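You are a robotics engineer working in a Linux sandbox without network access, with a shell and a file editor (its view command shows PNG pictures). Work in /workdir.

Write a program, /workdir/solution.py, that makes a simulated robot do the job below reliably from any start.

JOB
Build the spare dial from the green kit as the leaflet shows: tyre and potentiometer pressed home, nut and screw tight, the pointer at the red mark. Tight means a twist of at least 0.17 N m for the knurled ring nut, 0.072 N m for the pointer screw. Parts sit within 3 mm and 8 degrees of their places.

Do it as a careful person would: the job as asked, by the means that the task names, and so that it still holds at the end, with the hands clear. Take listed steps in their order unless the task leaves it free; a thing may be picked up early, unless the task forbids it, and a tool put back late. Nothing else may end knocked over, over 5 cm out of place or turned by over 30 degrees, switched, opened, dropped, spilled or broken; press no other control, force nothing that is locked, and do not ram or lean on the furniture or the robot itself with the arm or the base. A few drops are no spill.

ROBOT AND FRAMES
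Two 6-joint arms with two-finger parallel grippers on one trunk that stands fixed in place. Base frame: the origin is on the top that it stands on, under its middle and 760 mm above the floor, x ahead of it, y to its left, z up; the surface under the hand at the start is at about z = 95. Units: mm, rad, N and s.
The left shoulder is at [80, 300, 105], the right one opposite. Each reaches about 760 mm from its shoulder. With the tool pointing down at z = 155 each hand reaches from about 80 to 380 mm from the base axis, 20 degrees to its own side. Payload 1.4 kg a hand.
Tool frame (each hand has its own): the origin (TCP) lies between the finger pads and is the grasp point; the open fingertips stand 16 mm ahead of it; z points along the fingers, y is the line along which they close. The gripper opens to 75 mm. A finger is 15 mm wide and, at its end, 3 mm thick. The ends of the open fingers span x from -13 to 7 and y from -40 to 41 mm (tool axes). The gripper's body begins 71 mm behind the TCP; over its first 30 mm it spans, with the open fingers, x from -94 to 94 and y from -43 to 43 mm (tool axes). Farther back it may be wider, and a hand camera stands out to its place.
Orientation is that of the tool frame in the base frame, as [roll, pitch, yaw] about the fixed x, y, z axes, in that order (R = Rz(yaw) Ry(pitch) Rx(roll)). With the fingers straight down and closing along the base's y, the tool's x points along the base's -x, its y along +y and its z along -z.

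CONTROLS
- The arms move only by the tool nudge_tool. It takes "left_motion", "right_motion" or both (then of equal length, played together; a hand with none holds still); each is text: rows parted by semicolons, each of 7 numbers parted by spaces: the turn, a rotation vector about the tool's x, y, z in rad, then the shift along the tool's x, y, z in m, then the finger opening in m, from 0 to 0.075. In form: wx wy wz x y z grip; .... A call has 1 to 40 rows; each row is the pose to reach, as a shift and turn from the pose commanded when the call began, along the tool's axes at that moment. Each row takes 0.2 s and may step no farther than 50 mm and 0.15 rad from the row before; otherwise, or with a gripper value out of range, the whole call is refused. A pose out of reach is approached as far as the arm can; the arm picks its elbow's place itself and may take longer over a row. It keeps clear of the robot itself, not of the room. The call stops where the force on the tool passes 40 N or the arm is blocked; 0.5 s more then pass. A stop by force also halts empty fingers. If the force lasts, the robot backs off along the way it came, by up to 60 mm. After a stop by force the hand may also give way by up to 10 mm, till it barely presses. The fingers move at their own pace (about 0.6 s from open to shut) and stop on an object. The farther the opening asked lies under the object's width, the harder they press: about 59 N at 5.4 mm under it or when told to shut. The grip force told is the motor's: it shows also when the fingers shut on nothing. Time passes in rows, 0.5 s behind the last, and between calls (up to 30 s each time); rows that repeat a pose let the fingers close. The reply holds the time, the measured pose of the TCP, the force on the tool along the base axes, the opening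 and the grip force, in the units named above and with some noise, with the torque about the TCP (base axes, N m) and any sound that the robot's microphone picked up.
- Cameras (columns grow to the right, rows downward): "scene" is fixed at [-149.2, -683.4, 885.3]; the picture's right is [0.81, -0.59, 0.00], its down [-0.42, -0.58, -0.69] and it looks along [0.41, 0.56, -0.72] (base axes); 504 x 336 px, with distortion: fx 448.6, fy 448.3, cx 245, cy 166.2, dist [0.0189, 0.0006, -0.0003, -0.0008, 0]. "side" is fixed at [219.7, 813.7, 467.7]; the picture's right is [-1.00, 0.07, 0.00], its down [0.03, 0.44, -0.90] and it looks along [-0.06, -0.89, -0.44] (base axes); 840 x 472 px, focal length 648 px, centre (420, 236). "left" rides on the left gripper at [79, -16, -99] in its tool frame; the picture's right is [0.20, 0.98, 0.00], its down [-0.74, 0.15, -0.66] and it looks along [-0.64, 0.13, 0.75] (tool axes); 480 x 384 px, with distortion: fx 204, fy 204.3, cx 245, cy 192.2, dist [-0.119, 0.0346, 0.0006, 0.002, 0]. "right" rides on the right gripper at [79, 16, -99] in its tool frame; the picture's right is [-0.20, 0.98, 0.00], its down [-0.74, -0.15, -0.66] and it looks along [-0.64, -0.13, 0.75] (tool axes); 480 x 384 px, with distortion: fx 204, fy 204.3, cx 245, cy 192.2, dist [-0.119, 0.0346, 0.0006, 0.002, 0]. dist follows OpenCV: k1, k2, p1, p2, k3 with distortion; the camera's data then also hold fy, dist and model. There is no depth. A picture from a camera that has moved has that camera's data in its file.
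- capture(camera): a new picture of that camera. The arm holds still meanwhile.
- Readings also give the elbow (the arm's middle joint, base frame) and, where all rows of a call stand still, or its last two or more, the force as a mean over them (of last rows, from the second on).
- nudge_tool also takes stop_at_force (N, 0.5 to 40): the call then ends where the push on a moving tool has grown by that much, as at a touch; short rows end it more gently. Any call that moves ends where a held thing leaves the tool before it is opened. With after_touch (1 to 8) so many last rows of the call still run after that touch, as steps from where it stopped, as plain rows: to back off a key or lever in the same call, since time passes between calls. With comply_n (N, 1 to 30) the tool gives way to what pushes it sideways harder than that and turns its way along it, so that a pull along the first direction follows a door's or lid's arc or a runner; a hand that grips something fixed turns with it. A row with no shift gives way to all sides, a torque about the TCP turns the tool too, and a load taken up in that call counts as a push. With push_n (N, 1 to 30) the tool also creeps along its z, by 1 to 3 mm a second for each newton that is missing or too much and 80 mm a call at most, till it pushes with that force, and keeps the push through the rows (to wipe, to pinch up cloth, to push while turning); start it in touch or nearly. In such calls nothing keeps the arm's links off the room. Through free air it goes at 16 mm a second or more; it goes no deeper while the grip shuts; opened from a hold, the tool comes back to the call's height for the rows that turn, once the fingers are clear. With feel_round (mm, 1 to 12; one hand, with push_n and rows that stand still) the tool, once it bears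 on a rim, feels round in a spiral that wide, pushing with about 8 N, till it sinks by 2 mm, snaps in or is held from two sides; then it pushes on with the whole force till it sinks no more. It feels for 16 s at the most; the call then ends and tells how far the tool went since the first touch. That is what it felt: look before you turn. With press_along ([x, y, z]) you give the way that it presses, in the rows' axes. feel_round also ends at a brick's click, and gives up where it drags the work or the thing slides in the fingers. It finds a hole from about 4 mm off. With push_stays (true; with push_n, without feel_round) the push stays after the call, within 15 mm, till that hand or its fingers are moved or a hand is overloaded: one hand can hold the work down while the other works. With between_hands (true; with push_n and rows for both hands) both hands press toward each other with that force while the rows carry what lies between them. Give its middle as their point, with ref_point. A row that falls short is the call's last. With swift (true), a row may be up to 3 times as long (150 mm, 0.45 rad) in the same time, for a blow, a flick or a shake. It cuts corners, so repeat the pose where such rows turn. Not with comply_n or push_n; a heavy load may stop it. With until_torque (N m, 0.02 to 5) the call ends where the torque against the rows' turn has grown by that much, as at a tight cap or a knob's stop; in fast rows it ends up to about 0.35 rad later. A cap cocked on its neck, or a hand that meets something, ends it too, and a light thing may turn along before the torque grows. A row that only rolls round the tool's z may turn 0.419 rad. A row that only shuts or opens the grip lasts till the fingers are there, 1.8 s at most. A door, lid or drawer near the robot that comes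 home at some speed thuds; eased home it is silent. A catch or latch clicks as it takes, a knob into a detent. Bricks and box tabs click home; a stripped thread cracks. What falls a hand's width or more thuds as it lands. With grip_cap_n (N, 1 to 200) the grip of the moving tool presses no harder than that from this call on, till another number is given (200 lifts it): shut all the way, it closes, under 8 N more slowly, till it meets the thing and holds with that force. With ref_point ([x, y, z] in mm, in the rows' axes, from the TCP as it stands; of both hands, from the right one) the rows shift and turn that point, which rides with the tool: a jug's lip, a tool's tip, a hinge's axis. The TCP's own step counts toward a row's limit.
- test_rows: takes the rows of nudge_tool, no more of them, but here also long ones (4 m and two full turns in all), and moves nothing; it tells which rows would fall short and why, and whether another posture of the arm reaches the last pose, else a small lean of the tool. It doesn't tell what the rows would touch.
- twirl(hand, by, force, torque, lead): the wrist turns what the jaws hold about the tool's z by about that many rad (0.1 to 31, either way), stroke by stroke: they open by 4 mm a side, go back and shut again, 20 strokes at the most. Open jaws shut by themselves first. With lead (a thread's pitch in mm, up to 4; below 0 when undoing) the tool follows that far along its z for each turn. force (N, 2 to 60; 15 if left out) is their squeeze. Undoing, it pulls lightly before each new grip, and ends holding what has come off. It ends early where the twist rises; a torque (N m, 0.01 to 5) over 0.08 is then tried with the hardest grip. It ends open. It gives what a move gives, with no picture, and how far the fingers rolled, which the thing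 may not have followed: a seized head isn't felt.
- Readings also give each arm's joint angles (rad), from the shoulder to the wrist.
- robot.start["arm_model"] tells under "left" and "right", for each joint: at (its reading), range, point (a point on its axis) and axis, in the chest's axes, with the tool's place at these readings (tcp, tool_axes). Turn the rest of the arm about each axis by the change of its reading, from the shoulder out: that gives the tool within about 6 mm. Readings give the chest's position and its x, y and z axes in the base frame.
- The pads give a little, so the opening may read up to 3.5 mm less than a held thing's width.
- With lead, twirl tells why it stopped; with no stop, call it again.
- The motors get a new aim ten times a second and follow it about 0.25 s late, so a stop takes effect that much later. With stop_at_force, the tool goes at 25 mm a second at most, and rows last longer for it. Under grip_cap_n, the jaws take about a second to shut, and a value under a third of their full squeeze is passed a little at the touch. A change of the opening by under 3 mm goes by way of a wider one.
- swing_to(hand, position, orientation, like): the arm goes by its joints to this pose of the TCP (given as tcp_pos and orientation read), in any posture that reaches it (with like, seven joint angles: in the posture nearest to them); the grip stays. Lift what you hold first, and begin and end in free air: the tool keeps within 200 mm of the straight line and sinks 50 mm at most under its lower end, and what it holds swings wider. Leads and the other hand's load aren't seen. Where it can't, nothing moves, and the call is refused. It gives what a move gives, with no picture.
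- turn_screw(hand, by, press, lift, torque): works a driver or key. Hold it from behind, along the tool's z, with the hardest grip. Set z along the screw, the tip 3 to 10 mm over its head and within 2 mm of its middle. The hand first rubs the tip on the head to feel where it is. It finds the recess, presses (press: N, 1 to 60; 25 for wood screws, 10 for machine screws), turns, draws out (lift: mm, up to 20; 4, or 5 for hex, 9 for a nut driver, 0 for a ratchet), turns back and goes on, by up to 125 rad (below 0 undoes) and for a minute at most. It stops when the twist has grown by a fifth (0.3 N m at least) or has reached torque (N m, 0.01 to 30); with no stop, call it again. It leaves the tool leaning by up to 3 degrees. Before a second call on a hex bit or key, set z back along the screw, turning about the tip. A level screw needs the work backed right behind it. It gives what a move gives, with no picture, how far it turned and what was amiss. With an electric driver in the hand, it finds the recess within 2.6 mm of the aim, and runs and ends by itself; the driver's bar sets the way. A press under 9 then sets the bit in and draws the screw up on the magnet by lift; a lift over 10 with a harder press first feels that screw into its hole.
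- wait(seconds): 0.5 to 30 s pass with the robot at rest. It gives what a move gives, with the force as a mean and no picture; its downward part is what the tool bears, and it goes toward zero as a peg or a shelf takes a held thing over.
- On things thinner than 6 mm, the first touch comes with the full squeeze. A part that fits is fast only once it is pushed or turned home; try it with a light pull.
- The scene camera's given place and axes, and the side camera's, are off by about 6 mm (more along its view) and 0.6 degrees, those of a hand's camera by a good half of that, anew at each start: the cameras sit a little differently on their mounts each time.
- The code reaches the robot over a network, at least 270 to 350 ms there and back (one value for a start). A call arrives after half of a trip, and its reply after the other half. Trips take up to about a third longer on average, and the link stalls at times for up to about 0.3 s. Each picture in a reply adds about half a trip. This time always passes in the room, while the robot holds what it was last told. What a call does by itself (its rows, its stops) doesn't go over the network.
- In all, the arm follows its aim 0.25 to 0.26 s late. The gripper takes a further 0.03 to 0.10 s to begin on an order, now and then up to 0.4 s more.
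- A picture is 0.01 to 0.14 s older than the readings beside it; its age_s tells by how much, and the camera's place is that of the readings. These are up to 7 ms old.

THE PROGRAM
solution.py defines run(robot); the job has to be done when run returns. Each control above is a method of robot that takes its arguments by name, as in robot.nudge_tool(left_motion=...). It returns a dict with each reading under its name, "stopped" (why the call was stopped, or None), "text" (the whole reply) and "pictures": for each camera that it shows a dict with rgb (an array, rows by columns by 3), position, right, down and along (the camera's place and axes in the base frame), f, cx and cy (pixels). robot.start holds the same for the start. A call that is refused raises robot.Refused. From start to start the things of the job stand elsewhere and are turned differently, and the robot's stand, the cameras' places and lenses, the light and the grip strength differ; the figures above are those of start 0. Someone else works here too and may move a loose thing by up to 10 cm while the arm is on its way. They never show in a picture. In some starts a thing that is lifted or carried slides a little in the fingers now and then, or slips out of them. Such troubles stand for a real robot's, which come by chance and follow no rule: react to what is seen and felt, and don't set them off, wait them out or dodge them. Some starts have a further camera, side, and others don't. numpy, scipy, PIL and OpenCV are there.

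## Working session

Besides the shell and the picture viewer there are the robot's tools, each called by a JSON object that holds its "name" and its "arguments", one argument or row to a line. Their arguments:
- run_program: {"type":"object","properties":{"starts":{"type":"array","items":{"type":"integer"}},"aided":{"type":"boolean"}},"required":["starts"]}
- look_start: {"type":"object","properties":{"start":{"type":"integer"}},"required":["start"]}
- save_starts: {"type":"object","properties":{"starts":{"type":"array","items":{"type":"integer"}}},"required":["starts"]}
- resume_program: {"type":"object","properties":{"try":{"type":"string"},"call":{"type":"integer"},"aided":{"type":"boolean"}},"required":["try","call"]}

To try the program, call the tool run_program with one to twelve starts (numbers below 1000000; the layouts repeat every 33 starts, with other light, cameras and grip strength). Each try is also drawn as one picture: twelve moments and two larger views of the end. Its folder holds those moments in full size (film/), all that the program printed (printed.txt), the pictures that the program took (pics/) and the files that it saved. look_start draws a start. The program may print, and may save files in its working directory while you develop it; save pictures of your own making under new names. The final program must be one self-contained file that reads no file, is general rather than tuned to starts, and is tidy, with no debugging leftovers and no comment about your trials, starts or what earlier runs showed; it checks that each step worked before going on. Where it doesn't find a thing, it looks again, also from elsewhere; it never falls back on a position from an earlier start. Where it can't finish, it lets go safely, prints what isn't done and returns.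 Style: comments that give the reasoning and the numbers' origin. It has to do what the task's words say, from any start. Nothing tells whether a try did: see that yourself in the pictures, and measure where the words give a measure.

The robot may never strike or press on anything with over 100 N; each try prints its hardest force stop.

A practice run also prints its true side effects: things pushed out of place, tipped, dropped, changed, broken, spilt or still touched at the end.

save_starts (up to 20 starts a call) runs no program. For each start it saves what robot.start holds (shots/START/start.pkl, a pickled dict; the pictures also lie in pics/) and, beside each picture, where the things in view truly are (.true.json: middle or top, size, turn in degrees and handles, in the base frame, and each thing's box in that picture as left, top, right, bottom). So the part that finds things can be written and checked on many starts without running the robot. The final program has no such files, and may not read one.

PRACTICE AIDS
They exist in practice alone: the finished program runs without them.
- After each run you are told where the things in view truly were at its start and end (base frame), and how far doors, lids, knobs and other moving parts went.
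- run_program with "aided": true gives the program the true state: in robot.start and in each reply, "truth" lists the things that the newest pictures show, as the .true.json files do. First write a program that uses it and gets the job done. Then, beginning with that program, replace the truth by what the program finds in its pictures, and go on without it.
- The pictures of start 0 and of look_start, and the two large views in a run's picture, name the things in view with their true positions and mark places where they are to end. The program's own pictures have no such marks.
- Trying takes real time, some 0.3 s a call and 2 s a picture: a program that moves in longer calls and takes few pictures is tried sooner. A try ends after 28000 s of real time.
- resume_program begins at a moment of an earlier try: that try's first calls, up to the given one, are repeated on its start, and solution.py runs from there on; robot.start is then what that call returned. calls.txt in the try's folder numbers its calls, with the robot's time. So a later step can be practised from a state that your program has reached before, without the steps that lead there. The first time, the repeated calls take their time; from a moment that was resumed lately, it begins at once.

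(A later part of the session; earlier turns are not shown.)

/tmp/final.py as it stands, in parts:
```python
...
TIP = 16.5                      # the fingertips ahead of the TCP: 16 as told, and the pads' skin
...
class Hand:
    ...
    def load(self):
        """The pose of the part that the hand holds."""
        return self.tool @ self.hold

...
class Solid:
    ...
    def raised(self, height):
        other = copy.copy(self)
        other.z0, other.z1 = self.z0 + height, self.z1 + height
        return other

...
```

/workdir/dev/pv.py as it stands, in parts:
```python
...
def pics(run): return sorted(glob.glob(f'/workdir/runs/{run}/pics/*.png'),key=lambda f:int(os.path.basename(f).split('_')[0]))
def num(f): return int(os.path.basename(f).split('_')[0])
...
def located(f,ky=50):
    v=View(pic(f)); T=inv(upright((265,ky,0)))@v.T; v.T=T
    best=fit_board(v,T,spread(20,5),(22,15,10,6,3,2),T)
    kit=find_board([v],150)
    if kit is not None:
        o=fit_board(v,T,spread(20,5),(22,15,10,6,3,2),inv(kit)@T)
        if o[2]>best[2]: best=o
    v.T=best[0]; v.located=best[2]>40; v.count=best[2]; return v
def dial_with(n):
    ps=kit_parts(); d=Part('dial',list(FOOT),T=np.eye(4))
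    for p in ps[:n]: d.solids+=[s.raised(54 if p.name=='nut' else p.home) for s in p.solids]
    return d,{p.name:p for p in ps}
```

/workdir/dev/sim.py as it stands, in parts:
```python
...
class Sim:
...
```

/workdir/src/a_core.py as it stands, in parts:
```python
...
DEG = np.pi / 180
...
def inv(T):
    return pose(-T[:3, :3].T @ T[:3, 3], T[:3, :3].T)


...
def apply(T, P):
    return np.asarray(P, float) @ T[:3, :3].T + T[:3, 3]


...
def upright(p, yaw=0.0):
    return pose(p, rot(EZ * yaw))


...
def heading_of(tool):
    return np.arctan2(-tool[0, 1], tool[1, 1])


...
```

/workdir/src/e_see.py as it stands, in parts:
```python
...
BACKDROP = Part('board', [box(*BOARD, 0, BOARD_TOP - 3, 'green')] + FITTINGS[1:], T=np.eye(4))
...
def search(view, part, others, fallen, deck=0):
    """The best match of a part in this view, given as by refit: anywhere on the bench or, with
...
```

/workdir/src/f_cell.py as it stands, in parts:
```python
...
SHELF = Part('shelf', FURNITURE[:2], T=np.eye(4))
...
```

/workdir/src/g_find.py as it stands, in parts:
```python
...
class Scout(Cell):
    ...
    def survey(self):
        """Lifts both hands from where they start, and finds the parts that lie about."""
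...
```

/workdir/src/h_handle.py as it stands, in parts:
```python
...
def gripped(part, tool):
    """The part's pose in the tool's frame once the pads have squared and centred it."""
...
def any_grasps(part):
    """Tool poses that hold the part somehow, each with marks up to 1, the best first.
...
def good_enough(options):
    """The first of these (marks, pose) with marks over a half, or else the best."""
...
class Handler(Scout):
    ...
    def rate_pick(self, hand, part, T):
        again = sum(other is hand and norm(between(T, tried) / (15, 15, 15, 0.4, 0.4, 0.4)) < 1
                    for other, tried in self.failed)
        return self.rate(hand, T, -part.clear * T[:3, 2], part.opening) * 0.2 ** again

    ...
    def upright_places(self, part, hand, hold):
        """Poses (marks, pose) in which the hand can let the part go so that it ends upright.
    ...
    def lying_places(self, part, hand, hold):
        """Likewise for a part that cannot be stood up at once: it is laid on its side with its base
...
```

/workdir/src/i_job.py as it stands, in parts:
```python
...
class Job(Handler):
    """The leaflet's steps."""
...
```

View /workdir/v/a.png

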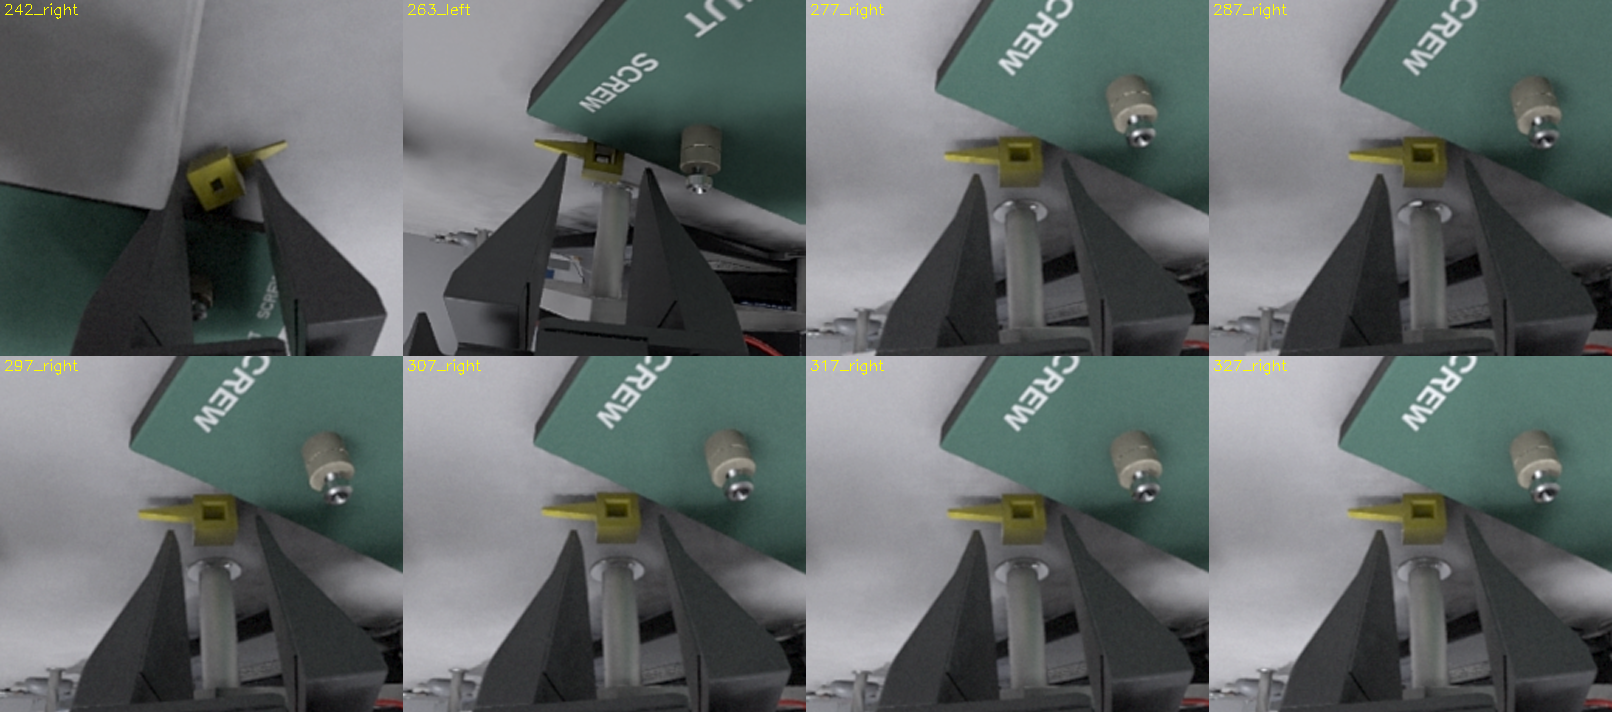

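```bash
cd /workdir; cat src/f_cell.py
```

```text
# ---------------------------------------------------------------------------- room to move

# What stands round the board, in the kit's frame; triangulated from hand-camera pictures.
FLOOR = [box(-400, 600, -900, 325, -50, 0), box(*BOARD, 0, BOARD_TOP)]
FURNITURE = [box(-12, 330, -1100, -299, 78, 96), Round(18, 0, 80, at=(12, -325)),   # shelf, its leg
             box(5, 330, -1100, -400, 96, 125),                     # on the shelf: the switch ...
             box(62, 330, -850, -400, 96, 152), box(5, 330, -850, -615, 96, 140),   # the old dial, its leads
             box(150, 330, -850, -400, 96, 185), box(130, 240, -400, -295, 96, 215),   # controller, battery
             box(140, 700, 378, 900, -200, 222),                    # cabinet ...
             box(105, 150, 415, 900, -200, 190), box(195, 600, 312, 380, 110, 140)]     # its handles
FURNITURE += [box(130 + 0.78 * z, 400, -145, 275, z, z + 20) for z in range(0, 300, 20)]   # leaflet
SHELF = Part('shelf', FURNITURE[:2], T=np.eye(4))
RED_LEAD = np.vstack([line(a, b, 10, 0)[0] for a, b in (
    ((23, -400, 105), (28, -292, 98)), ((28, -292, 98), (64, -271, 89)),
    ((64, -271, 89), (112, -251, 107)), ((112, -251, 107), (140, -258, 160)),
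    ((140, -258, 160), (150, -300, 205)))])

# The hand as balls (x, y, z, radius): one finger, with y from half the opening, and the rest.
FINGER_BALLS = np.array([(x, y, z, r) for xs, y, z, r in (
    ((5, 0, -5), 1.4, 14, 1.8), ((5, -2, -10), 2, 8, 2.6), ((4, -6, -16), 2.8, 0, 3.4),
    ((3, -10, -24), 3.8, -11, 4.6), ((0, -18, -37), 8, -30, 9), ((-4, -30, -58), 12, -52, 13))
    for x in xs])
BODY_BALLS = np.array([(x, y, -86, 20) for x in (-75, -45, -15) for y in (-34, 0, 34)]
                      + [(30, 0, -112, 20), (-44, 0, -130, 36), (*WRIST, 48)])


def balls_of(hand, q, opening, load=True):
    """The arm at the readings q as balls in the kit's frame: the hand's, then the links'."""
    T = hand.true_pose(q)
    read, points, axes = hand.chain.forward(q)
    fingers = [(FINGER_BALLS + (0, opening / 2, 0, 0)) * (1, sign, 1, 1) for sign in (-1, 1)]
    own = np.vstack(fingers + [BODY_BALLS, (*hand.lens[:3, 3], 22)])
    own[:, :3] = apply(T, own[:, :3])
    if hand.held and load:
        P = apply(T @ hand.hold, hand.held.hull)
        own = np.vstack([own, np.c_[P, np.zeros(len(P))]])
    links = np.vstack([np.linspace(points[0] - (0, 0, 30), points[1], 2),      # base
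                       np.linspace(points[1], points[2], 7)[1:],               # upper arm
                       np.linspace(points[2], points[3], 7)[1:], points[4]])   # forearm, wrist motor
    links = np.vstack([apply(hand.base, links[:8]), apply(T @ inv(read), links[8:])])
    return own, np.c_[links, np.full(len(links), 42.0)]


def gap(a, b):
    """The least distance between two sets of balls."""
    return (norm(a[:, None, :3] - b[:, :3]) - a[:, 3:] - b[:, 3]).min()


class Cell:
    """Both arms and what they must keep clear of."""

    def __init__(self, robot, kit):
        self.robot = robot
        self.sounds = []                    # what has been heard of the catches, in its order
        self.hands = [Hand(robot, side, kit, self.sounds) for side in ('left', 'right')]
        self.parts = kit_parts()            # those not yet mounted, and the driver
        self.named = {part.name: part for part in self.parts}
        self.dial = Part('dial', list(FOOT), T=np.eye(4))
        self.mast = [Round(50, 0, 700, at=inv(kit)[:2, 3])]     # the robot's own camera mast
        for part in self.parts:
            part.T = part.stand and upright(part.stand)

    def other(self, hand):
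        return self.hands[hand is self.hands[0]]

    def things(self, *but):
        return [part for part in self.parts + [self.dial] if part.T is not None and part not in but]

    def clearance(self, P, but=()):
        """How far the points P are from the kit's fittings and parts. A lost one may still be there."""
        places = [(part, part.last if part.T is None else part.T) for part in self.parts + [self.dial]]
        return np.min([distance(FITTINGS, P)] + [distance(part.solids, apply(inv(T), P))
                                                 for part, T in places if T is not None and part not in but], 0)

    def room(self, hand, qs, opening, but=(), alone=False):
        """For each of the readings qs: the gaps to small things, to the bench and to the rest.

        alone leaves out the hand's load, and all of the other arm but its base."""
        arms = [balls_of(hand, q, opening, not alone) for q in qs]
        balls = np.array([np.vstack([own, links[8:]]) for own, links in arms])
        P, radius = balls[..., :3], balls[..., 3]
        large = np.minimum(distance(FURNITURE + self.mast, P),
                           norm(P[..., None, :] - RED_LEAD).min(-1) - 4)
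        large = (large - radius).min(1)
        other = self.other(hand)
        others = np.vstack(balls_of(other, other.q, other.width))
        for i, (own, links) in enumerate(arms):
            large[i] = min(large[i], gap(own, links[:6]),
                           gap(balls[i], others[-15:-13] if alone else others) - 15)
        floor = distance(FLOOR, P) - radius - 8 * (radius > 10)     # only the fingers may come close
        return np.c_[(self.clearance(P, but) - radius).min(1), floor.min(1), large]

    def rate(self, hand, T, way, opening, but=()):
        """How well the hand can come to the pose T from way (a vector) off: 0 for not at all, to 1."""
        q = hand.reading_for(T)
        off = None if q is None else hand.reading_for(hand.eased(shifted(T, way)), q)
        if off is None:
            return 0.0
        small, floor, large = self.room(hand, [q, (q + off) / 2, off], opening, but, True).min(0)
        leeway = min(hand.chain.leeway(q), hand.chain.leeway(off) + 0.05)
        # Full marks from 8 mm to small things, 24 mm to furniture and 0.25 rad to the joints' ends.
        return np.clip([(small - 0.5) / 7.5, (large - 6) / 18, (leeway - 0.03) / 0.22, 99 * floor],
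                       0, 1).prod()

    def route(self, hand, goal, opening, wanted):
        """Joint readings to pass through on the way to goal with the wanted room; or None."""
        ends = self.room(hand, [hand.q, goal], opening)

        def free(a, b):
            qs = joint_steps(hand, a, b, 12)
            tips = np.array([hand.true_pose(q)[:3, 3] for q in [hand.q, goal] + qs])
            # Next to its ends the way may be as tight as they are.
            near = ends - 2 + 0.15 * norm(tips[2:, None] - tips[:2])[..., None]
            return (self.room(hand, qs, opening) >= np.minimum(wanted, near.min(1))).all()

        if free(hand.q, goal):
            return [goal]
        leave, come = ([q for q in self.exits(hand, end) if free(end, q)] for end in (hand.q, goal))
        length = lambda *way: np.abs(np.diff([hand.q, *way, goal], axis=0)).max(1).sum()
        for a, b in sorted(((a, b) for a in leave for b in come), key=lambda ab: length(*ab))[:60]:
            if free(a, b):
                return [a, b, goal]
        # Else by way of a place on the robot's side of the board, where the air is free.
        detours = [hand.reading_for(pointing_down((x, y, z), heading_of(hand.true_pose(q)), pitch * DEG))
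                   for q in ((hand.q + goal) / 2, goal) for z, pitch in ((130, 0), (180, 20))
                   for x in (-30, -100) for y in range(-420, 421, 70)]
        for via in sorted((q for q in detours if q is not None), key=length)[:40]:
            a = next((a for a in leave if free(a, via)), None)
            b = next((b for b in come if a is not None and free(via, b)), None)
            if b is not None:
                return [a, via, b, goal]
        return None

    def exits(self, hand, q):
        """Readings over the pose of q, behind it, and toward the dial, where nothing hangs over."""
        T = hand.true_pose(q)
        out, ways = level(hand.bearing(T[:3, 3])), []
        # The wrist's range ends at a height of 160 mm unless the tool leans outward.
        for z, back, lean in ((75, 0, 0), (105, 0, 0), (135, 0, 0), (135, 50, 0), (165, 10, 15),
                              (195, 30, 25)):
            if z > T[2, 3] + 10:
                ways.append(np.r_[(z - T[2, 3]) * EZ - back * out, np.cross(out, EZ) * lean * DEG])
        inward = -level(np.arctan2(T[1, 3], T[0, 3]))
        if norm(T[:2, 3]) > 180 or T[2, 2] > -np.cos(15 * DEG):
            ways += [np.r_[way, 0, 0, 0] for way in (-50 * T[:3, 2], 50 * inward, 70 * inward + 30 * EZ,
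                                                     50 * (EZ - out), 50 * (EZ - T[:3, 2]))]
        found = [hand.reading_for(moved(T, way), q) for way in ways]
        return [q] + [other for other in found if other is not None]

    def travel(self, hand, T, opening=OPEN):
        """Takes the hand to the true pose T round all obstacles, and empty fingers to opening."""
        goal = hand.reading_for(hand.eased(T))
        if goal is None:
            raise Trouble(f'the {hand.side} hand cannot reach a place')
        opening = hand.opening if hand.held else opening
        width = hand.width if hand.held else max(hand.width, opening)
        # A finger's breadth of room if it can be had, else what the arm needs at the least.
        way = self.route(hand, goal, width, (14, 14, 18)) or self.route(hand, goal, width, (6, 8, 10))
        if way is None:
            raise Trouble(f'the {hand.side} hand finds no free way')
        aims, at = [], hand.q
        for q in way:
            if q is not at:
                aims += [hand.chain.forward(s)[0] for s in joint_steps(hand, at, q, 38)]
                aims.append(aims[-1])       # lest the arm, which trails, cut the corner
                at = q
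        aims.pop()
        # The fingers change late, when nothing that they have let go of is between them any more.
        openings = [hand.opening] * (len(aims) - 4) + [opening] * min(4, len(aims))
        for k in range(0, len(aims), 40):
            if hand.send(aims[k:k + 40], openings[k:k + 40]):
                raise Trouble(f'the {hand.side} hand was stopped on its way')
        hand.trim()

    def park(self, hand):
        """Takes the hand out to its own side, where it is in nobody's way or light."""
        side = 1 if hand.side == 'left' else -1
        T = pointing_down(hand.shoulder * (1, 1, 0) + (140, side * 170, 150), side * 50 * DEG)
        if norm(hand.tool[:3, 3] - T[:3, 3]) > 40:
            self.travel(hand, T)

    def make_way(self, hand):
        """Parks the other hand, so that this one has the board to itself."""
        self.park(self.other(hand))


def joint_steps(hand, a, b, step):
    """Readings from a to b, so close that the tool goes about step mm, or 0.125 rad, at most."""
    poses = [hand.chain.forward(q)[0] for q in np.linspace(a, b, 5)]
    ways = np.array([between(A, B) for A, B in zip(poses, poses[1:])])
    count = int(4 * max(norm(ways[:, :3]).max() / step, norm(ways[:, 3:]).max() / 0.125)) + 1
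    return list(np.linspace(a, b, count + 1)[1:])
```

```bash
cd /workdir; cat src/e_see.py
```

```text
# ---------------------------------------------------------------------------- seeing the parts

COLOURS = ['yellow', 'blue', 'red', 'green', 'dark', 'white']
# The board as the backdrop of the parts, set a little low so that it never hides their lower rims.
BACKDROP = Part('board', [box(*BOARD, 0, BOARD_TOP - 3, 'green')] + FITTINGS[1:], T=np.eye(4))
# The nest's corners and the printed words, which are no bigger than the smallest parts.
PATCHES = Part('patches', [box(*sorted(sx * np.array(xs)), *sorted(sy * np.array(ys)), 11, 17)
                           for sx, sy in product((-1, 1), (-1, 1))
                           for xs, ys in (((22, 49), (45, 54)), ((40, 49), (27, 54)))]
               + [box(*np.ravel([P.min(0) - 1, P.max(0) + 1], 'F')[:4], 11, 13) for P in WORD_POINTS],
               T=np.eye(4))
FAR = 420       # mm from the camera; beyond, a nut has too few pixels to be told from a pointer


def tints(c):
    """How much of each of the COLOURS a pixel has, so scaled that a step of 1 is beyond doubt."""
    R, G, B = np.moveaxis(c, -1, 0)
    total = R + G + B + 15
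    light = np.log(total)
    return np.stack([(R + G - 2 * B) / total / 0.1, (B - G) / total / 0.05, (R - G) / total / 0.04,
                     (G - R) / total / 0.05, -light / 0.2, light / 0.08], -1)


def colour_cast(view):
    """The tints of grey in this picture: nearly all that is not green in it is grey."""
    c = view.img[::6, ::6].reshape(-1, 3)
    return np.median(tints(c[greenness(c) <= np.percentile(greenness(c), 40)]), 0)


def first_hits(eye, P, part, T, others):
    """For rays from eye through P, in the frame of the part at T: at which multiple of its length
    each first meets a solid, and that solid's colour as a row of flags."""
    scene = [(solid, np.eye(4)) for solid in part.solids]
    for other in others:
        A = inv(other.T) @ T
        scene += [(solid, A) for solid in other.solids]
    hits = np.array([s.entry(apply(A, eye), (P - eye) @ A[:3, :3].T) for s, A in scene])
    hits[hits < 0] = np.inf
    palette = np.array([[solid.colour == c for c in COLOURS] for solid, _ in scene], float)
    return hits.min(0), palette[hits.argmin(0)] * np.isfinite(hits.min(0))[:, None]


class Outline:
    """The edges of a part at the pose T that a view shows, with the colours due on their sides."""

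    def __init__(self, view, part, T, others=()):
        eye = apply(inv(T), view.T[:3, 3])
        px = norm(eye) / view.f[0]                      # the size of a pixel there, in mm
        P, D = joined([piece for solid in part.solids for piece in solid.edges(eye, 2.5 * px)])
        side = np.cross(P - eye, D)
        side *= 0.7 * px / (norm(side)[:, None] + 1e-9)
        first, colours = first_hits(eye, np.vstack([P, P - side, P + side]), part, T, others)
        _, before, behind = colours.reshape(3, len(P), -1)
        uv, n = across(view, apply(T, P), D @ T[:3, :3].T)
        clear = first[:len(P)] > 1 - 0.4 / norm(eye)    # nothing lies before the edge
        k = clear & view.shows(uv - n) & view.shows(uv + n)
        self.view, self.P, self.D, self.due = view, P[k], D[k], (before - behind)[k]
        if part.bare:
            self.due[self.due[:, 3] != 0, 4] = 0    # it may glare, and the green tells enough
        self.due /= np.maximum(np.abs(self.due).sum(1, keepdims=True), 1)
        self.coloured = self.due.any(1)
        self.in_sight = k.sum() / max(clear.sum(), 0.3 * len(P))

    def pixels(self, T):
        return across(self.view, apply(T, self.P), self.D @ T[:3, :3].T)

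    def agrees(self, before, behind):
        """For colours of shape (edge points, any, 3): whether they step as they should."""
        step = ((tints(before) - tints(behind)) * self.due[:, None]).sum(-1)
        return ~self.coloured[:, None] | (step > 1)

    def marks(self, T, reach):
        """Edge points, and the pixels and normals of the edges found next to them."""
        uv, n = self.pixels(T)
        offset, strength = find_edges(self.view, uv, n, reach, self.agrees)
        uv = uv + offset[:, None] * n
        k = (strength > 0) & self.view.shows(uv)
        return self.P[k], uv[k], n[k]

    def scores(self, T, shifts):
        """How well the picture bears the outline out when that is shifted by so many px: 0 to 1."""
        uv, n = self.pixels(T)
        before, behind = (self.view.colours((uv + 1.3 * s * n)[:, None] + shifts) for s in (-1, 1))
        strength = norm(before - behind) / (norm(before + behind) / 2 + 25)
        weight = np.where(self.coloured, 1, 0.4)
        return weight @ (np.minimum(strength / 0.15, 1) * self.agrees(before, behind)) / weight.sum()


def fit_part(views, part, T, cov, others=(), reaches=(3, 2), start=None):
    """The part's pose from its edges and a prior, and the share of its edges that were found."""
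    outlines = []

    def measure(T, reach):
        outlines[:] = [o for o in (Outline(v, part, T, others) for v in views) if len(o.P)]
        marks = [(o.view, *o.marks(T, reach)) for o in outlines]

        def errors(T):
            return np.concatenate([[]] + [((view.project(apply(T, P)) - uv) * n).sum(1)
                                          for view, P, uv, n in marks])
        return errors, 0.9

    T, _, errors = fit_pose(T, cov, measure, reaches, start)
    return T, (np.abs(errors) < 0.8).sum() / max(sum(len(o.P) for o in outlines), 20)


def slide_search(view, part, guesses, span, others=()):
    """The guesses, each slid level by up to span mm to where it fits best; the best first."""
    found = []
    for T in guesses:
        outline = Outline(view, part, T, others)
        if outline.in_sight > 0.4 and len(outline.P) > 10:
            middle = apply(T, outline.P.mean(0))
            step = 1.4 * norm(middle - view.T[:3, 3]) / view.f[0]
            r = np.arange(-(span // step), span // step + 1) * step
            ways = np.array([(x, y, 0) for x in r for y in r if np.hypot(x, y) <= span])
            scores = outline.scores(T, view.project(middle + ways) - view.project(middle))
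            found.append((scores.max(), shifted(T, ways[scores.argmax()])))
    return [T for _, T in sorted(found, key=lambda f: -f[0])]


def contrast(found, covered, heights):
    """How clearly, up to 1, the covered pixels stand out from the plain surfaces behind them, which
    their heights tell apart. Steel mirrors the room: it may be dark or glaring, but has no hue."""
    odd = np.full(len(found), np.nan)
    for height in np.unique(heights):
        k = heights == height
        if (k & ~covered).sum() >= 20:
            usual = np.median(found[k & ~covered], 0)
            change = found[k] - usual
            # On green or yellow a shadow changes the light but not the hue.
            hue = 3 if usual[3] > 1.5 else 0 if usual[0] > 4 else None
            change = norm(change[:, [0, 4]]) / 2 if hue is None else -change[:, hue] / usual[hue]
            change = np.clip(1.6 * change - 0.3, 0, 1)
            if change[~covered[k]].mean() < 0.4:
                odd[k] = change
    inside, outside = (odd[np.isfinite(odd) & side] for side in (covered, ~covered))
    if len(inside) < max(10, 0.3 * covered.sum()):
        return 0.0
    return max(inside.mean() - 2 * outside.mean(), 0)


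def likeness(view, part, T, others=()):
    """How well the part's colours lie where the pose T has them, and not round it: up to 1."""
    eye, hull = apply(inv(T), view.T[:3, 3]), part.hull
    middle = (hull.min(0) + hull.max(0)) / 2
    axes = view.T[:3, :2].T @ T[:3, :3]                 # the picture's, in the part's frame
    ray = (middle - eye) / norm(middle - eye)
    axes = np.linalg.qr((axes - np.outer(axes @ ray, ray)).T)[0].T
    extent = (hull - middle) @ axes.T
    grid = np.meshgrid(*np.linspace(extent.min(0) - 6, extent.max(0) + 6, 40).T)
    P = middle + np.reshape(grid, (2, -1)).T @ axes
    uv = view.project(apply(T, P))
    k = view.shows(uv, 0)
    if k.sum() < 300:
        return 0.0
    depth, due = first_hits(eye, P[k], part, T, others)
    found = tints(view.colours(uv[k][None])[0]) - colour_cast(view)
    if part.bare:
        behind = first_hits(eye, P[k], Part('', []), T, [*others, PATCHES])[0]
        covered = depth < behind
        # The pointer's dark hole is much like the screw's head, but that hides the yellow round it.
        if (covered & (found[:, 0] > 4.5)).sum() > 0.45 * covered.sum():
            return 0.0
        # On the dial, or sunk in its post, it has too little of a plain surface round it.
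        if norm(T[:2, 3]) > 5 and not (part.sunk and part.kept_at(T)):
            heights = apply(T, eye + (P[k] - eye) * np.minimum(behind, 9)[:, None])[:, 2]
            return contrast(found, covered, np.round(np.maximum(heights, 0)))
    found[:, :2] = np.clip(found[:, :2] - 0.8, 0, 1.5)  # yellow and blue are there or not
    own = [i for i in (0, 1) if part.coloured(COLOURS[i])]
    own = own or [i for i in (3, 4, 5) if (i == 3 or part.coloured(COLOURS[i])) and due[:, i].std() > 0.1]
    fits = [np.mean((due[:, i] - due[:, i].mean()) * found[:, i])
            / (due[:, i].std() * found[:, i].std() + 1e-3) for i in own]
    if part.name == 'screwdriver' and not stands(T):     # the handle alone looks alike end for end
        shank, grip = Part('shank', part.solids[:3], bare=True), Part('handle', part.solids[3:], T=T)
        fits += [likeness(view, shank, T, [*others, grip])] * len(fits)
    return max(np.mean(fits or 0.6), 0)


def turned_by_red(views, part, T, others=()):
    """T turned about the part's axis to where its red mark or copper tab shows, and whether it was
    seen. Where the mark is hidden, it counts that it shows nowhere else."""
    mark = part.coloured('red')[0]
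    P = np.array([(*p, mark.z1) for p in mark.outline])
    P = np.vstack([(2 * P + P.mean(0)) / 3, (P + np.roll(P, 1, 0) + P.mean(0)) / 3])
    turns = np.arange(0, 360, 2) * DEG
    P = np.vstack([P @ rot(EZ * turn).T for turn in turns])
    plain = Part(part.name, [solid for solid in part.solids if solid is not mark])
    votes = np.full(len(turns), 1e-3)
    for view in views:
        uv = view.project(apply(T, P))
        seen = view.shows(uv) & (first_hits(apply(inv(T), view.T[:3, 3]), P, plain, T, others)[0] > 1)
        if seen.any():
            c = tints(view.colours(uv[None])[0])
            red = np.minimum(c[:, 2], c[:, 2] + 1 - 0.6 * c[:, 0])      # brass is not red
            red = red - max(np.percentile(red[seen], 70), colour_cast(view)[2])
            votes += (seen * np.clip(red - 0.4, -0.2, 2)).reshape(len(turns), -1).mean(1)
    peak = np.maximum(votes - 0.6 * votes.max(), 0) * (np.cos(turns - turns[votes.argmax()]) > 0.7)
    best = np.angle(peak @ np.exp(1j * turns) + 1e-9 * np.exp(1j * turns[votes.argmax()]))
    return T @ upright((0, 0, 0), best), votes.max()


def stands(T):
    return tilt_of(T) < 6 * DEG


def rested(part, T, deck=0):
    """T raised or lowered until the part rests on the bench, the board or a level as high as deck."""
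    rims = [np.linspace((*a, z), (*b, z), 5) for solid in part.solids for z in (solid.z0, solid.z1)
            for a, b in zip(solid.outline, np.roll(solid.outline, 1, 0))]
    P = apply(T, np.vstack(rims + [(0, 0, 0)]))
    return shifted(T, EZ * (np.maximum(floor_under(P), deck) - P[:, 2]).max())


def postures(part, fallen):
    """The ways in which a part may lie: upright, or else propped on an edge or on its side."""
    yaws = np.arange(0, 360, 20)
    if not fallen:      # the screw may land on its flat end, but the driver does not stand on its tip
        return [rot(EZ * yaw * DEG) for yaw in (yaws if part.flats else [0]) if part.name != 'screwdriver']
    leans = {'pointer': [(tilt, roll) for tilt in (20, 40) for roll in range(0, 360, 45)]
             + [(90, 0), (90, 90), (90, 270), (180, 0)],
             'potentiometer': [(90, 45), (90, 135)], 'screw': [(76, 0), (180, 0)],
             'nut': [(15, 0), (35, 0), (90, 0)],
             'screwdriver': [(tilt, 11.7) for tilt in (45, 65, 85, 105)]}.get(part.name, [(15, 0), (35, 0)])
    return [rot(EZ * yaw * DEG) @ rot(EX * tilt * DEG) @ rot(EZ * roll * DEG)
            for yaw in yaws for tilt, roll in leans if tilt < 180 or part.flats or yaw == 0]


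def odd_spots(view, part, others):
    """Pixels where something stands out from bench or board that no known thing explains."""
    known = copy.copy(view)
    known.hidden = view.hidden.copy()
    for other in [*others] + [PATCHES] * part.bare:
        for solid in other.solids[other is BACKDROP:]:
            hide(known, apply(other.T, Part('', [solid]).hull), margin=1)
    for stretch in zip(RED_LEAD, RED_LEAD[1:]):
        hide(known, stretch, margin=4)
    cell = 2.0
    grid = np.stack(np.broadcast_arrays(np.arange(-230, 160, cell)[:, None],
                                        np.arange(-400, 380, cell), BOARD_TOP), -1)
    uv = view.project(grid)
    c = view.colours(uv)
    odd = tints(c) - tints(cv2.medianBlur(c.astype(np.uint8), 51).astype(np.float32))
    odd = np.clip((odd[..., 0] if part.coloured('yellow') else norm(odd[..., 3:5])) - 0.8, 0, 3)
    shown = known.shows(uv)
    if part.bare:       # on the board any speck that is not green; the bench has more of its own
        rim, green = box(*BOARD, 0, 0).sideways(grid[..., :2]), tints(c)[..., 3]
        usual = np.median(green[(rim < 0) & view.shows(uv)])
        odd = np.where(rim < 0, np.clip(usual - green - 1, 0, 3), 0.2 * odd) * (np.abs(rim - 4) > 7)
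    odd = cv2.GaussianBlur((odd * shown).astype(np.float32), (0, 0), np.ptp(part.hull[:, 0]) / 3 / cell)
    peaks = np.argwhere((odd == cv2.dilate(odd, np.ones((13, 13)))) & (odd > 0.15))
    peaks = [(i, j) for i, j in peaks if norm(grid[i, j] - view.T[:3, 3]) < FAR]
    return [uv[p] for p in sorted(peaks, key=lambda p: -odd[p])[:5]]


def refit(views, part, T, others, slack=4):
    """Fits a loose part from near T. Returns how well the newest view bears it out, up to 1, and
    the pose. One that stands is kept level and placed by the newest picture alone, so that the
    hand meets it as its own camera sees it."""
    if stands(T):
        cov = spread((slack, slack, 0.2), (0.1, 0.1, 15 if part.flats else 0.1))
        T, share = fit_part(views[-1:], part, upright(T[:3, 3], yaw_of(T)), cov, others)
    else:       # washer and screw show too little to tell their height and tilt
        cov = spread((2, 2, 0.3), (2, 2, 20)) if part.bare else spread(3, 8)
        T, share = fit_part(views, part, T, cov, others, (4, 3, 2))
    return np.sqrt(share * likeness(views[-1], part, T, others)), T


def borne_out(views, part, T, others):
    """How well all these views bear out the pose T. The whole part from nearby counts the most,
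    and a glimpse of its corner, which many poses match, is not enough."""
    weights = [Outline(view, part, T, others).in_sight ** 2
               * min(1, 250 / norm(view.T[:3, 3] - T[:3, 3])) ** 3 for view in views]
    weights, qualities = np.array([(w, refit([view], part, T, others, 2)[0] if w > 0.01 else 0)
                                   for w, view in zip(weights, views)]).T
    mean = weights @ qualities / (weights.sum() + 0.03)
    # Many a speck passes for washer or screw from one side, but hardly from two.
    return min(mean, np.sort([0, *qualities])[-2]) if part.bare else mean


def search(view, part, others, fallen, deck=0):
    """The best match of a part in this view, given as by refit: anywhere on the bench or, with
    deck, on the dial's top at that height."""
    middle = (0, 0, HANDLE) if part.name == 'screwdriver' else part.hull.mean(0)    # what stands out
    best, turns = (0, None), postures(part, fallen)
    if not turns:
        return best
    round_axis = np.vstack([19 * level(np.arange(6) * np.pi / 3), 0 * EZ]) + (deck + middle[2]) * EZ
    for uv in view.project(round_axis) if deck else odd_spots(view, part, others):
        guesses = []
        for R in turns:
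            T = pose(view.on_plane(uv, max(deck, BOARD_TOP)), R)
            for _ in range(2):
                at = apply(rested(part, T, deck), middle)
                T = shifted(T, (view.on_plane(uv, at[2]) - at) * (1, 1, 0))
            guesses.append(rested(part, T, deck))
        span = 8 + 0.3 * np.ptp(part.hull[:, 0])
        guesses = slide_search(view, part, guesses, span, others)[:24]
        for T in sorted(guesses, key=lambda T: -likeness(view, part, T, others))[:5 if fallen else 2]:
            for _ in range(2):
                quality, T = refit([view], part, rested(part, T, deck), others)
            if quality > best[0] and -4 < T[2, 3] - rested(part, T, deck)[2, 3] < 7:    # the nest is 5 high
                best = (quality, T)
    return best


def pivoting(hold, point, axis, degrees):
    """The covariance of a pose that may turn by so much about an axis through one of its points."""
    way = np.r_[np.cross(axis, hold[:3, 3] - apply(hold, point)), axis]
    return np.outer(way, way) * (degrees * DEG) ** 2


def see_hold(view, part, hold):
    """The pose of a held part in the tool's frame, which is the view's.

    A part slides down by its weight or pivots between the pads. The fit is good to 1 mm and so is
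    the pose known from gripping, so only a clear change counts. Washer and screw show too little.
    The driver rocks on the bulge of its handle, and stands out far enough for a fit to 0.3 mm."""
    if part.name in ('washer', 'screw'):
        return hold
    driver = part.name == 'screwdriver'
    middle = (0, 0, HANDLE + 6) if driver else part.grasp_point
    cov = spread((0.15, 0.15, 3), 0.2) + pivoting(hold, middle, EY, 4)
    if driver:
        cov += spread((1.5, 0.3, 0), (0, 0, 3)) + pivoting(hold, middle, EX, 2)
    fits = [fit_part([view], part, hold, cov, (), (6, 4, 3, 2)[1 - driver:], shifted(hold, z * EZ))
            for z in (0, 4, 8)]
    if driver and max(share for _, share in fits) < 0.5:        # its handle is long enough to slide far
        fits += [fit_part([view], part, start, cov, (), (6, 4, 3, 2))
                 for start in (shifted(hold, z * EZ) for z in range(12, 50, 4))]
    T, share = max(fits, key=lambda fit: fit[1] + 0.08 * (fit is fits[0]))
    slide, turn = (apply(T, middle) - apply(hold, middle))[2], norm(between(hold, T)[3:])
    if share < 0.45 or not driver and slide < 2.2 and turn < 3.5 * DEG:
        return hold
    return T if driver else shifted(T, -min(slide, 0) * EZ)
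```

```bash
cd /workdir; cat dev/sim.py | head -90
```

```text
"""A kinematic stand-in for the robot, to catch bugs before a run: no physics, perception from the truth."""
import pickle,sys,json,glob,numpy as np,os,types,io,contextlib,time
os.makedirs('/tmp/simcwd',exist_ok=True); os.chdir('/tmp/simcwd')
sys.path.insert(0,'/workdir'); import solution as S
from scipy.spatial.transform import Rotation
from solution import *
TN={'tyre':'small tyre','potentiometer':'spare potentiometer','nut':'knurled ring nut','pointer':'spare pointer knob'}
POSES=pickle.load(open('/workdir/dev/poses.pkl','rb')) if os.path.exists('/workdir/dev/poses.pkl') else {}
class Sim:
    class Refused(Exception): pass
    def __init__(s,n):
        s.start=pickle.load(open(f'/workdir/shots/{n}/start.pkl','rb'))
        tr={t['name']:t for f in glob.glob(f'/workdir/shots/{n}/pics/*.true.json') for t in json.load(open(f))['things']}
        s.ky=ky=tr['scale disc']['centre'][1]-118; s.W={}
        for p in kit_parts():
            if p.stand: s.W[p.name]=upright(p.stand); continue
            t=tr.get(TN[p.name])
            if t is None: s.W[p.name]=upright((30,-170 if p.name=='nut' else 170,12)); print('  (no truth for',p.name,')'); continue
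            c=np.array(t['centre'])-[265,ky,0]; T=upright((c[0],c[1],t['foot_top_z'][0]),(t['yaw']+90)*DEG)@pose({'pointer':(0,-12.5,0),'potentiometer':(-3,0,0)}.get(p.name,(0,0,0)))
            if t['tilt']>60: T=rested(p,pose((c[0],c[1]-30,0),rot(-EX*90*DEG)@rot(EZ*45*DEG)))
            elif t['tilt']>6: T=rested(p,T@pose(R=rot(EX*t['tilt']*DEG)))
            s.W[p.name]=POSES.get((n,p.name),T)
        s.r={k:v for k,v in s.start.items() if k not in('pictures','truth')}; s.ch={k:Chain(s.start,k) for k in('left','right')}; s.calls=0; s.pics=0; s.turns=0
    def nudge_tool(s,**kw):
        s.r=dict(s.r,stopped=None,text='',heard=''); s.calls+=1
        for k in s.ch:
            if k+'_motion' not in kw: continue
            A=pose(s.r[k+'_tcp_pos'],Rotation.from_euler('xyz',s.r[k+'_orientation']).as_matrix()); q=np.array(s.r[k+'_joint angles'])[JOINTS]; last=A
            rows=kw[k+'_motion'].split(';'); assert len(rows)<=40; m=3 if kw.get('swift') else 1
            for row in rows:
                v=np.array(row.split(),float); T=A@pose(v[3:6]*1000,rot(v[:3])); d=between(last,T); last=T
                assert norm(d[:3])<=50*m and norm(d[3:])<=.15*m,('step',d); q=s.ch[k].inverse(T,q); assert q is not None
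            if 'stop_at_force' in kw and v[6]==0: T=shifted(T,(14 if kw['stop_at_force']<10 else 55)*EZ); s.r['stopped']='force'
            s.r[k+'_tcp_pos']=T[:3,3]; s.r[k+'_orientation']=Rotation.from_matrix(T[:3,:3]).as_euler('xyz'); s.r[k+'_joint angles']=np.insert(q,2,0)
            s.r[k+'_width']=max(v[6]*1000,s.part.width if hasattr(s,'part') else 0); s.r[k+'_moment']=[0,0,0]
            if 'until_torque' in kw:
                s.turns+=1
                if s.turns>2: s.r['stopped']='torque'; s.r[k+'_moment']=[0,0,kw['until_torque']]
            if kw.get('stop_at_force',0)>10: s.r['text']='heard: snap'; s.r['heard']='snap'
            s.r['time']+=.8+.2*len(rows)
        return s.r
    def turn_screw(s,**k): return dict(s.r,text='stopped: the twist reached the torque',stopped='the twist reached the torque')
def look(h):
    R.pics+=1; R.r['time']+=.6; return types.SimpleNamespace(located=True,tool=h.tool,T=h.tool@h.lens)
def seen(j,p,v):
    p.T=R.W[p.name]; p.views=(0,); return True
take0,let0=Handler.take,Handler.let_go
def take(j,p):
    R.part=p; h=take0(j,p); LOG.append(f'{p.name[:3]}:{h.side[0]}{heading_of(h.tool)/DEG:.0f}'+(f'/{np.arccos(-h.tool[2,2])/DEG:.0f}' if h.tool[2,2]>-.99 else '')); return h
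def let(j,h):
    p=h.held; R.W[p.name]=upright((*h.load[:2,3],12),yaw_of(h.load)); LOG[-1]+=f'>{heading_of(h.tool)/DEG:.0f}'+(f'@{h.load[0,3]:.0f},{h.load[1,3]:.0f}' if norm(h.load[:2,3])>9 else ''); let0(j,h)
Hand.look=look; Scout.confirm=Scout.search=seen; Scout.orient=lambda j,p:True; Handler.see_dial=lambda j,v:None; Job.check_seat=lambda *a:None; Job.scale_turn=lambda *a:0; Handler.see_between_fingers=lambda *a:None; Job.heights_seen=lambda *a:((1,0),(0,0)); Scout.acquaint=lambda *a:None; Handler.take=take; Handler.let_go=let
for n in sys.argv[1:]:
    R=Sim(int(n)); LOG=[]; t0=time.time()
    job=Job(R,upright((265,R.ky,0)))
    try:
        job.survey()
        for name,step,part in job.steps(): R.part=part; job.persist(step,part)
        for h in job.hands: job.park(h)
    except Trouble as t: print('  FAILED',name,t)
    print('==',n,R.calls,R.pics,f"{R.r['time']:.0f}s cpu{time.time()-t0:.0f}",*LOG,flush=True)
```

```bash
cd /workdir; cat > /tmp/t.py <<'E'
exec(open('/workdir/dev/pv.py').read())
import pickle
d,ps=dial_with(5)
fs={num(f):f for f in pics('037_start157')}
p=ps['pointer']
others=[BACKDROP,SHELF,d,ps['screw']]
ps['screw'].T=upright(ps['screw'].stand)
V={n:located(fs[n]) for n in (255,257,261,273,275,277,283,285)}
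res={}
for n,v in V.items():
    for fallen in (0,1):
        q,T=search(v,p,others,fallen)
        if T is not None:
            print(n,fallen,round(q,2),T[:3,3],'axis',T[:3,2],'needle',T[:3,1], 'mid',apply(T,(0,12.5,7.6))+(265,50,0))
            res[n,fallen]=T
pickle.dump(res,open('/tmp/res.pkl','wb'))
E
python /tmp/t.py; ls shots | tr '\n' ' '
```

```text
255 0 0.57 [ -40.94 -266.31   11.9 ] axis [ 0. -0.  1.] needle [-0.56  0.83  0.  ] mid [ 217.05 -205.96   19.5 ]
255 1 0.88 [ -41.42 -261.48   10.29] axis [ 0.38 -0.92  0.01] needle [-0.92 -0.38  0.03] mid [ 214.97 -223.3    10.73]
257 0 0.54 [ -38.92 -269.2     0.  ] axis [ 0. -0.  1.] needle [-0.98 -0.2   0.  ] mid [ 213.84 -221.76    7.6 ]
257 1 0.9 [ -34.58 -275.6    10.07] axis [-0.42  0.91 -0.02] needle [0.01 0.02 1.  ] mid [ 227.35 -218.41   22.44]
261 0 0.73 [ -32.44 -278.66    0.03] axis [-0. -0.  1.] needle [-0.92 -0.4  -0.  ] mid [ 221.1  -233.66    7.63]
261 1 0.89 [ -39.83 -264.41    8.81] axis [ 0.43 -0.9   0.04] needle [-0.9  -0.43 -0.01] mid [ 217.16 -226.65    9.04]
273 0 0.71 [ -31.82 -268.82   -0.  ] axis [ 0. -0.  1.] needle [-0.91 -0.42  0.  ] mid [ 221.83 -224.05    7.6 ]
273 1 0.92 [ -36.68 -265.01    9.69] axis [ 0.52 -0.85  0.06] needle [-0.85 -0.52 -0.03] mid [ 221.65 -228.02    9.79]
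275 0 0.72 [ -30.95 -273.07    0.02] axis [-0.  0.  1.] needle [-0.81 -0.58 -0.  ] mid [ 223.87 -230.32    7.62]
275 1 0.89 [ -35.9  -265.98    8.62] axis [ 0.58 -0.82  0.01] needle [-0.82 -0.58 -0.04] mid [ 223.27 -229.4     8.23]
277 0 0.69 [ -31.5  -272.72   -0.  ] axis [-0.  0.  1.] needle [ 0.57 -0.82  0.  ] mid [ 240.64 -232.98    7.6 ]
277 1 0.89 [ -35.89 -266.29    8.48] axis [ 0.54 -0.84 -0.  ] needle [-0.84 -0.54 -0.01] mid [ 222.72 -229.45    8.35]
283 0 0.64 [ -32.44 -266.13    0.  ] axis [-0.  0.  1.] needle [-0.9  -0.43  0.  ] mid [ 221.29 -221.53    7.6 ]
283 1 0.88 [ -36.88 -262.56    9.46] axis [ 0.51 -0.85  0.08] needle [-0.85 -0.52 -0.05] mid [ 221.37 -225.53    9.43]
285 0 0.73 [ -30.98 -272.99    0.01] axis [-0.  0.  1.] needle [-0.81 -0.59  0.  ] mid [ 223.89 -230.31    7.61]
285 1 0.91 [ -35.58 -266.35    8.28] axis [ 0.54 -0.84  0.01] needle [-0.84 -0.54 -0.  ] mid [ 222.96 -229.47    8.29]
0 1 10 11 12 13 14 15 16 17 18 19 2 20 21 22 23 24 25 26 27 28 29 3 30 31 32 4 5 6 7 8 9 
```

```bash
cd /workdir; cat > /tmp/pl.py <<'E'
import sys,pickle
sys.argv=['x']
exec(open('/workdir/dev/sim.py').read())
np.set_printoptions(precision=2,suppress=True,linewidth=170)
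res=pickle.load(open('/tmp/res.pkl','rb'))
R=Sim(25); LOG=[]
job=Job(R,upright((265,R.ky,0)))
job.survey()
for n in ('tyre','potentiometer','scale','washer','nut'):
    p=job.named[n]; job.parts.remove(p); job.dial.solids+=[s.raised(54 if p.name=='nut' else p.home) for s in p.solids]
p=job.named['pointer']; p.T=res[273,1]
def needle(T):
    P=apply(inv(T)@p.T,np.vstack([np.linspace((a,9+3,z),(b,34.5,z),12) for a,b in((3.5,1.2),(-3.5,-1.2)) for z in(0,3.4)]))
    back=TIP-P[:,2]
    return np.max([-back,P[:,0]-7.5,-7.5-.8*np.maximum(back,0)-P[:,0]],0).min()
for waist in (0,13,15):
    p.waist=waist
    G=any_grasps(p); print('waist',waist,len(G))
    opts=sorted([(m*job.rate_pick(h,p,T),m,h,T) for m,T in G for h in job.hands],key=lambda o:-o[0])
    for o in [o for o in opts if o[0]>0][:12]:
        T=o[3]; hold=gripped(p,T)
        print(round(o[0],3),round(o[1],2),o[2].side,T[:3,3],T[:3,2],'hd',round(heading_of(T)/DEG),'lean to axis',round(np.arccos(-hold[2,2])/DEG),'needle',round(needle(T),1),'up',round(good_enough(job.upright_places(p,o[2],hold))[0],2),'ly',round(good_enough(job.lying_places(p,o[2],hold))[0],2))
E
time python /tmp/pl.py
```

```text
waist 0 118
0.044 0.28 left [ -36.15 -268.9    18.67] [ 0.43 -0.4  -0.81] hd -43 lean to axis 122 needle -1.7 up 0 ly 0
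0.044 0.28 right [ -36.15 -268.9    18.67] [ 0.43 -0.4  -0.81] hd -43 lean to axis 122 needle -1.7 up 0 ly 0
0.009 0.32 right [ -34.79 -270.19   19.75] [ 0.3  -0.28 -0.91] hd -43 lean to axis 110 needle -0.2 up 0 ly 0
0.009 0.32 left [ -34.79 -270.19   19.75] [ 0.3  -0.28 -0.91] hd -43 lean to axis 110 needle -0.2 up 0 ly 0
waist 13 118
0.099 0.28 left [ -34.32 -271.88   18.89] [ 0.43 -0.4  -0.81] hd -43 lean to axis 122 needle 1.2 up 0 ly 0
0.099 0.28 right [ -34.32 -271.88   18.89] [ 0.43 -0.4  -0.81] hd -43 lean to axis 122 needle 1.2 up 0 ly 0
0.052 0.36 right [ -31.46 -274.59   20.64] [ 0.15 -0.14 -0.98] hd 137 lean to axis 98 needle -4.7 up 0 ly 0.52
0.051 0.7 left [ -33.09 -270.88   18.89] [ 0.31 -0.5  -0.81] hd -58 lean to axis 122 needle -1.1 up 0 ly 0
0.031 0.29 right [ -33.26 -267.78   21.7 ] [ 0.23 -0.58 -0.78] hd -52 lean to axis 124 needle 1.2 up 0 ly 0
0.031 0.29 left [ -33.26 -267.78   21.7 ] [ 0.23 -0.58 -0.78] hd -52 lean to axis 124 needle 1.2 up 0 ly 0
0.031 0.7 right [ -33.09 -270.88   18.89] [ 0.31 -0.5  -0.81] hd -58 lean to axis 122 needle -1.1 up 0 ly 0
0.004 0.27 left [ -31.  -267.2   21.7] [ 0.08 -0.62 -0.78] hd -67 lean to axis 123 needle -1.1 up 0 ly 0
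0.001 0.27 right [ -31.  -267.2   21.7] [ 0.08 -0.62 -0.78] hd -67 lean to axis 123 needle -1.1 up 0 ly 0
0.0 0.27 right [ -37.32 -271.08   21.7 ] [ 0.52 -0.35 -0.78] hd -49 lean to axis 122 needle -1.1 up 0 ly 0
0.0 0.27 left [ -37.32 -271.08   21.7 ] [ 0.52 -0.35 -0.78] hd -49 lean to axis 122 needle -1.1 up 0 ly 0
waist 15 118
0.09 0.28 right [ -33.28 -273.58   19.01] [ 0.43 -0.4  -0.81] hd -43 lean to axis 122 needle 2.8 up 0 ly 0
0.086 0.28 left [ -33.28 -273.58   19.01] [ 0.43 -0.4  -0.81] hd -43 lean to axis 122 needle 2.8 up 0 ly 0
0.074 0.7 left [ -32.05 -272.58   19.01] [ 0.31 -0.5  -0.81] hd -58 lean to axis 122 needle 0.6 up 0 ly 0
0.064 0.36 right [ -30.42 -276.29   20.77] [ 0.15 -0.14 -0.98] hd 137 lean to axis 98 needle -3.0 up 0 ly 0.91
0.049 0.7 right [ -32.05 -272.58   19.01] [ 0.31 -0.5  -0.81] hd -58 lean to axis 122 needle 0.6 up 0 ly 0
0.036 0.29 right [ -32.18 -269.58   21.7 ] [ 0.23 -0.58 -0.78] hd -52 lean to axis 124 needle 2.8 up 0 ly 0
0.036 0.29 left [ -32.18 -269.58   21.7 ] [ 0.23 -0.58 -0.78] hd -52 lean to axis 124 needle 2.8 up 0 ly 0
0.02 0.27 left [ -29.95 -269.     21.7 ] [ 0.08 -0.62 -0.78] hd -67 lean to axis 123 needle 0.6 up 0 ly 0
0.013 0.27 left [ -36.19 -272.84   21.7 ] [ 0.52 -0.35 -0.78] hd -49 lean to axis 122 needle 0.6 up 0 ly 0
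0.012 0.27 right [ -36.19 -272.84   21.7 ] [ 0.52 -0.35 -0.78] hd -49 lean to axis 122 needle 0.6 up 0 ly 0
0.007 0.27 right [ -29.95 -269.     21.7 ] [ 0.08 -0.62 -0.78] hd -67 lean to axis 123 needle 0.6 up 0 ly 0
real	0m17.892s
user	0m18.030s
sys	0m0.044s
```

```bash
cd /workdir; cat > /tmp/t.py <<'E'
import cv2,glob,numpy as np
ims=[]
for n in range(152,164):
    f=sorted(glob.glob(f'/workdir/runs/037_start{n}/film/*.png'))[-1]
    im=cv2.imread(f); 
    if n==152: print(im.shape)
    h,w=im.shape[:2]
    c=im[int(.25*h):int(.68*h),int(.25*w):int(.58*w)]
    c=cv2.resize((255*(c/255.)**.75).astype(np.uint8),(400,340),interpolation=cv2.INTER_CUBIC)
    cv2.putText(c,str(n),(3,18),0,.6,(0,255,255),2); ims.append(c)
cv2.imwrite('/workdir/v/a.png',np.vstack([np.hstack(ims[i:i+4]) for i in (0,4,8)]))
E
python /tmp/t.py
```

```text
(400, 640, 3)
```

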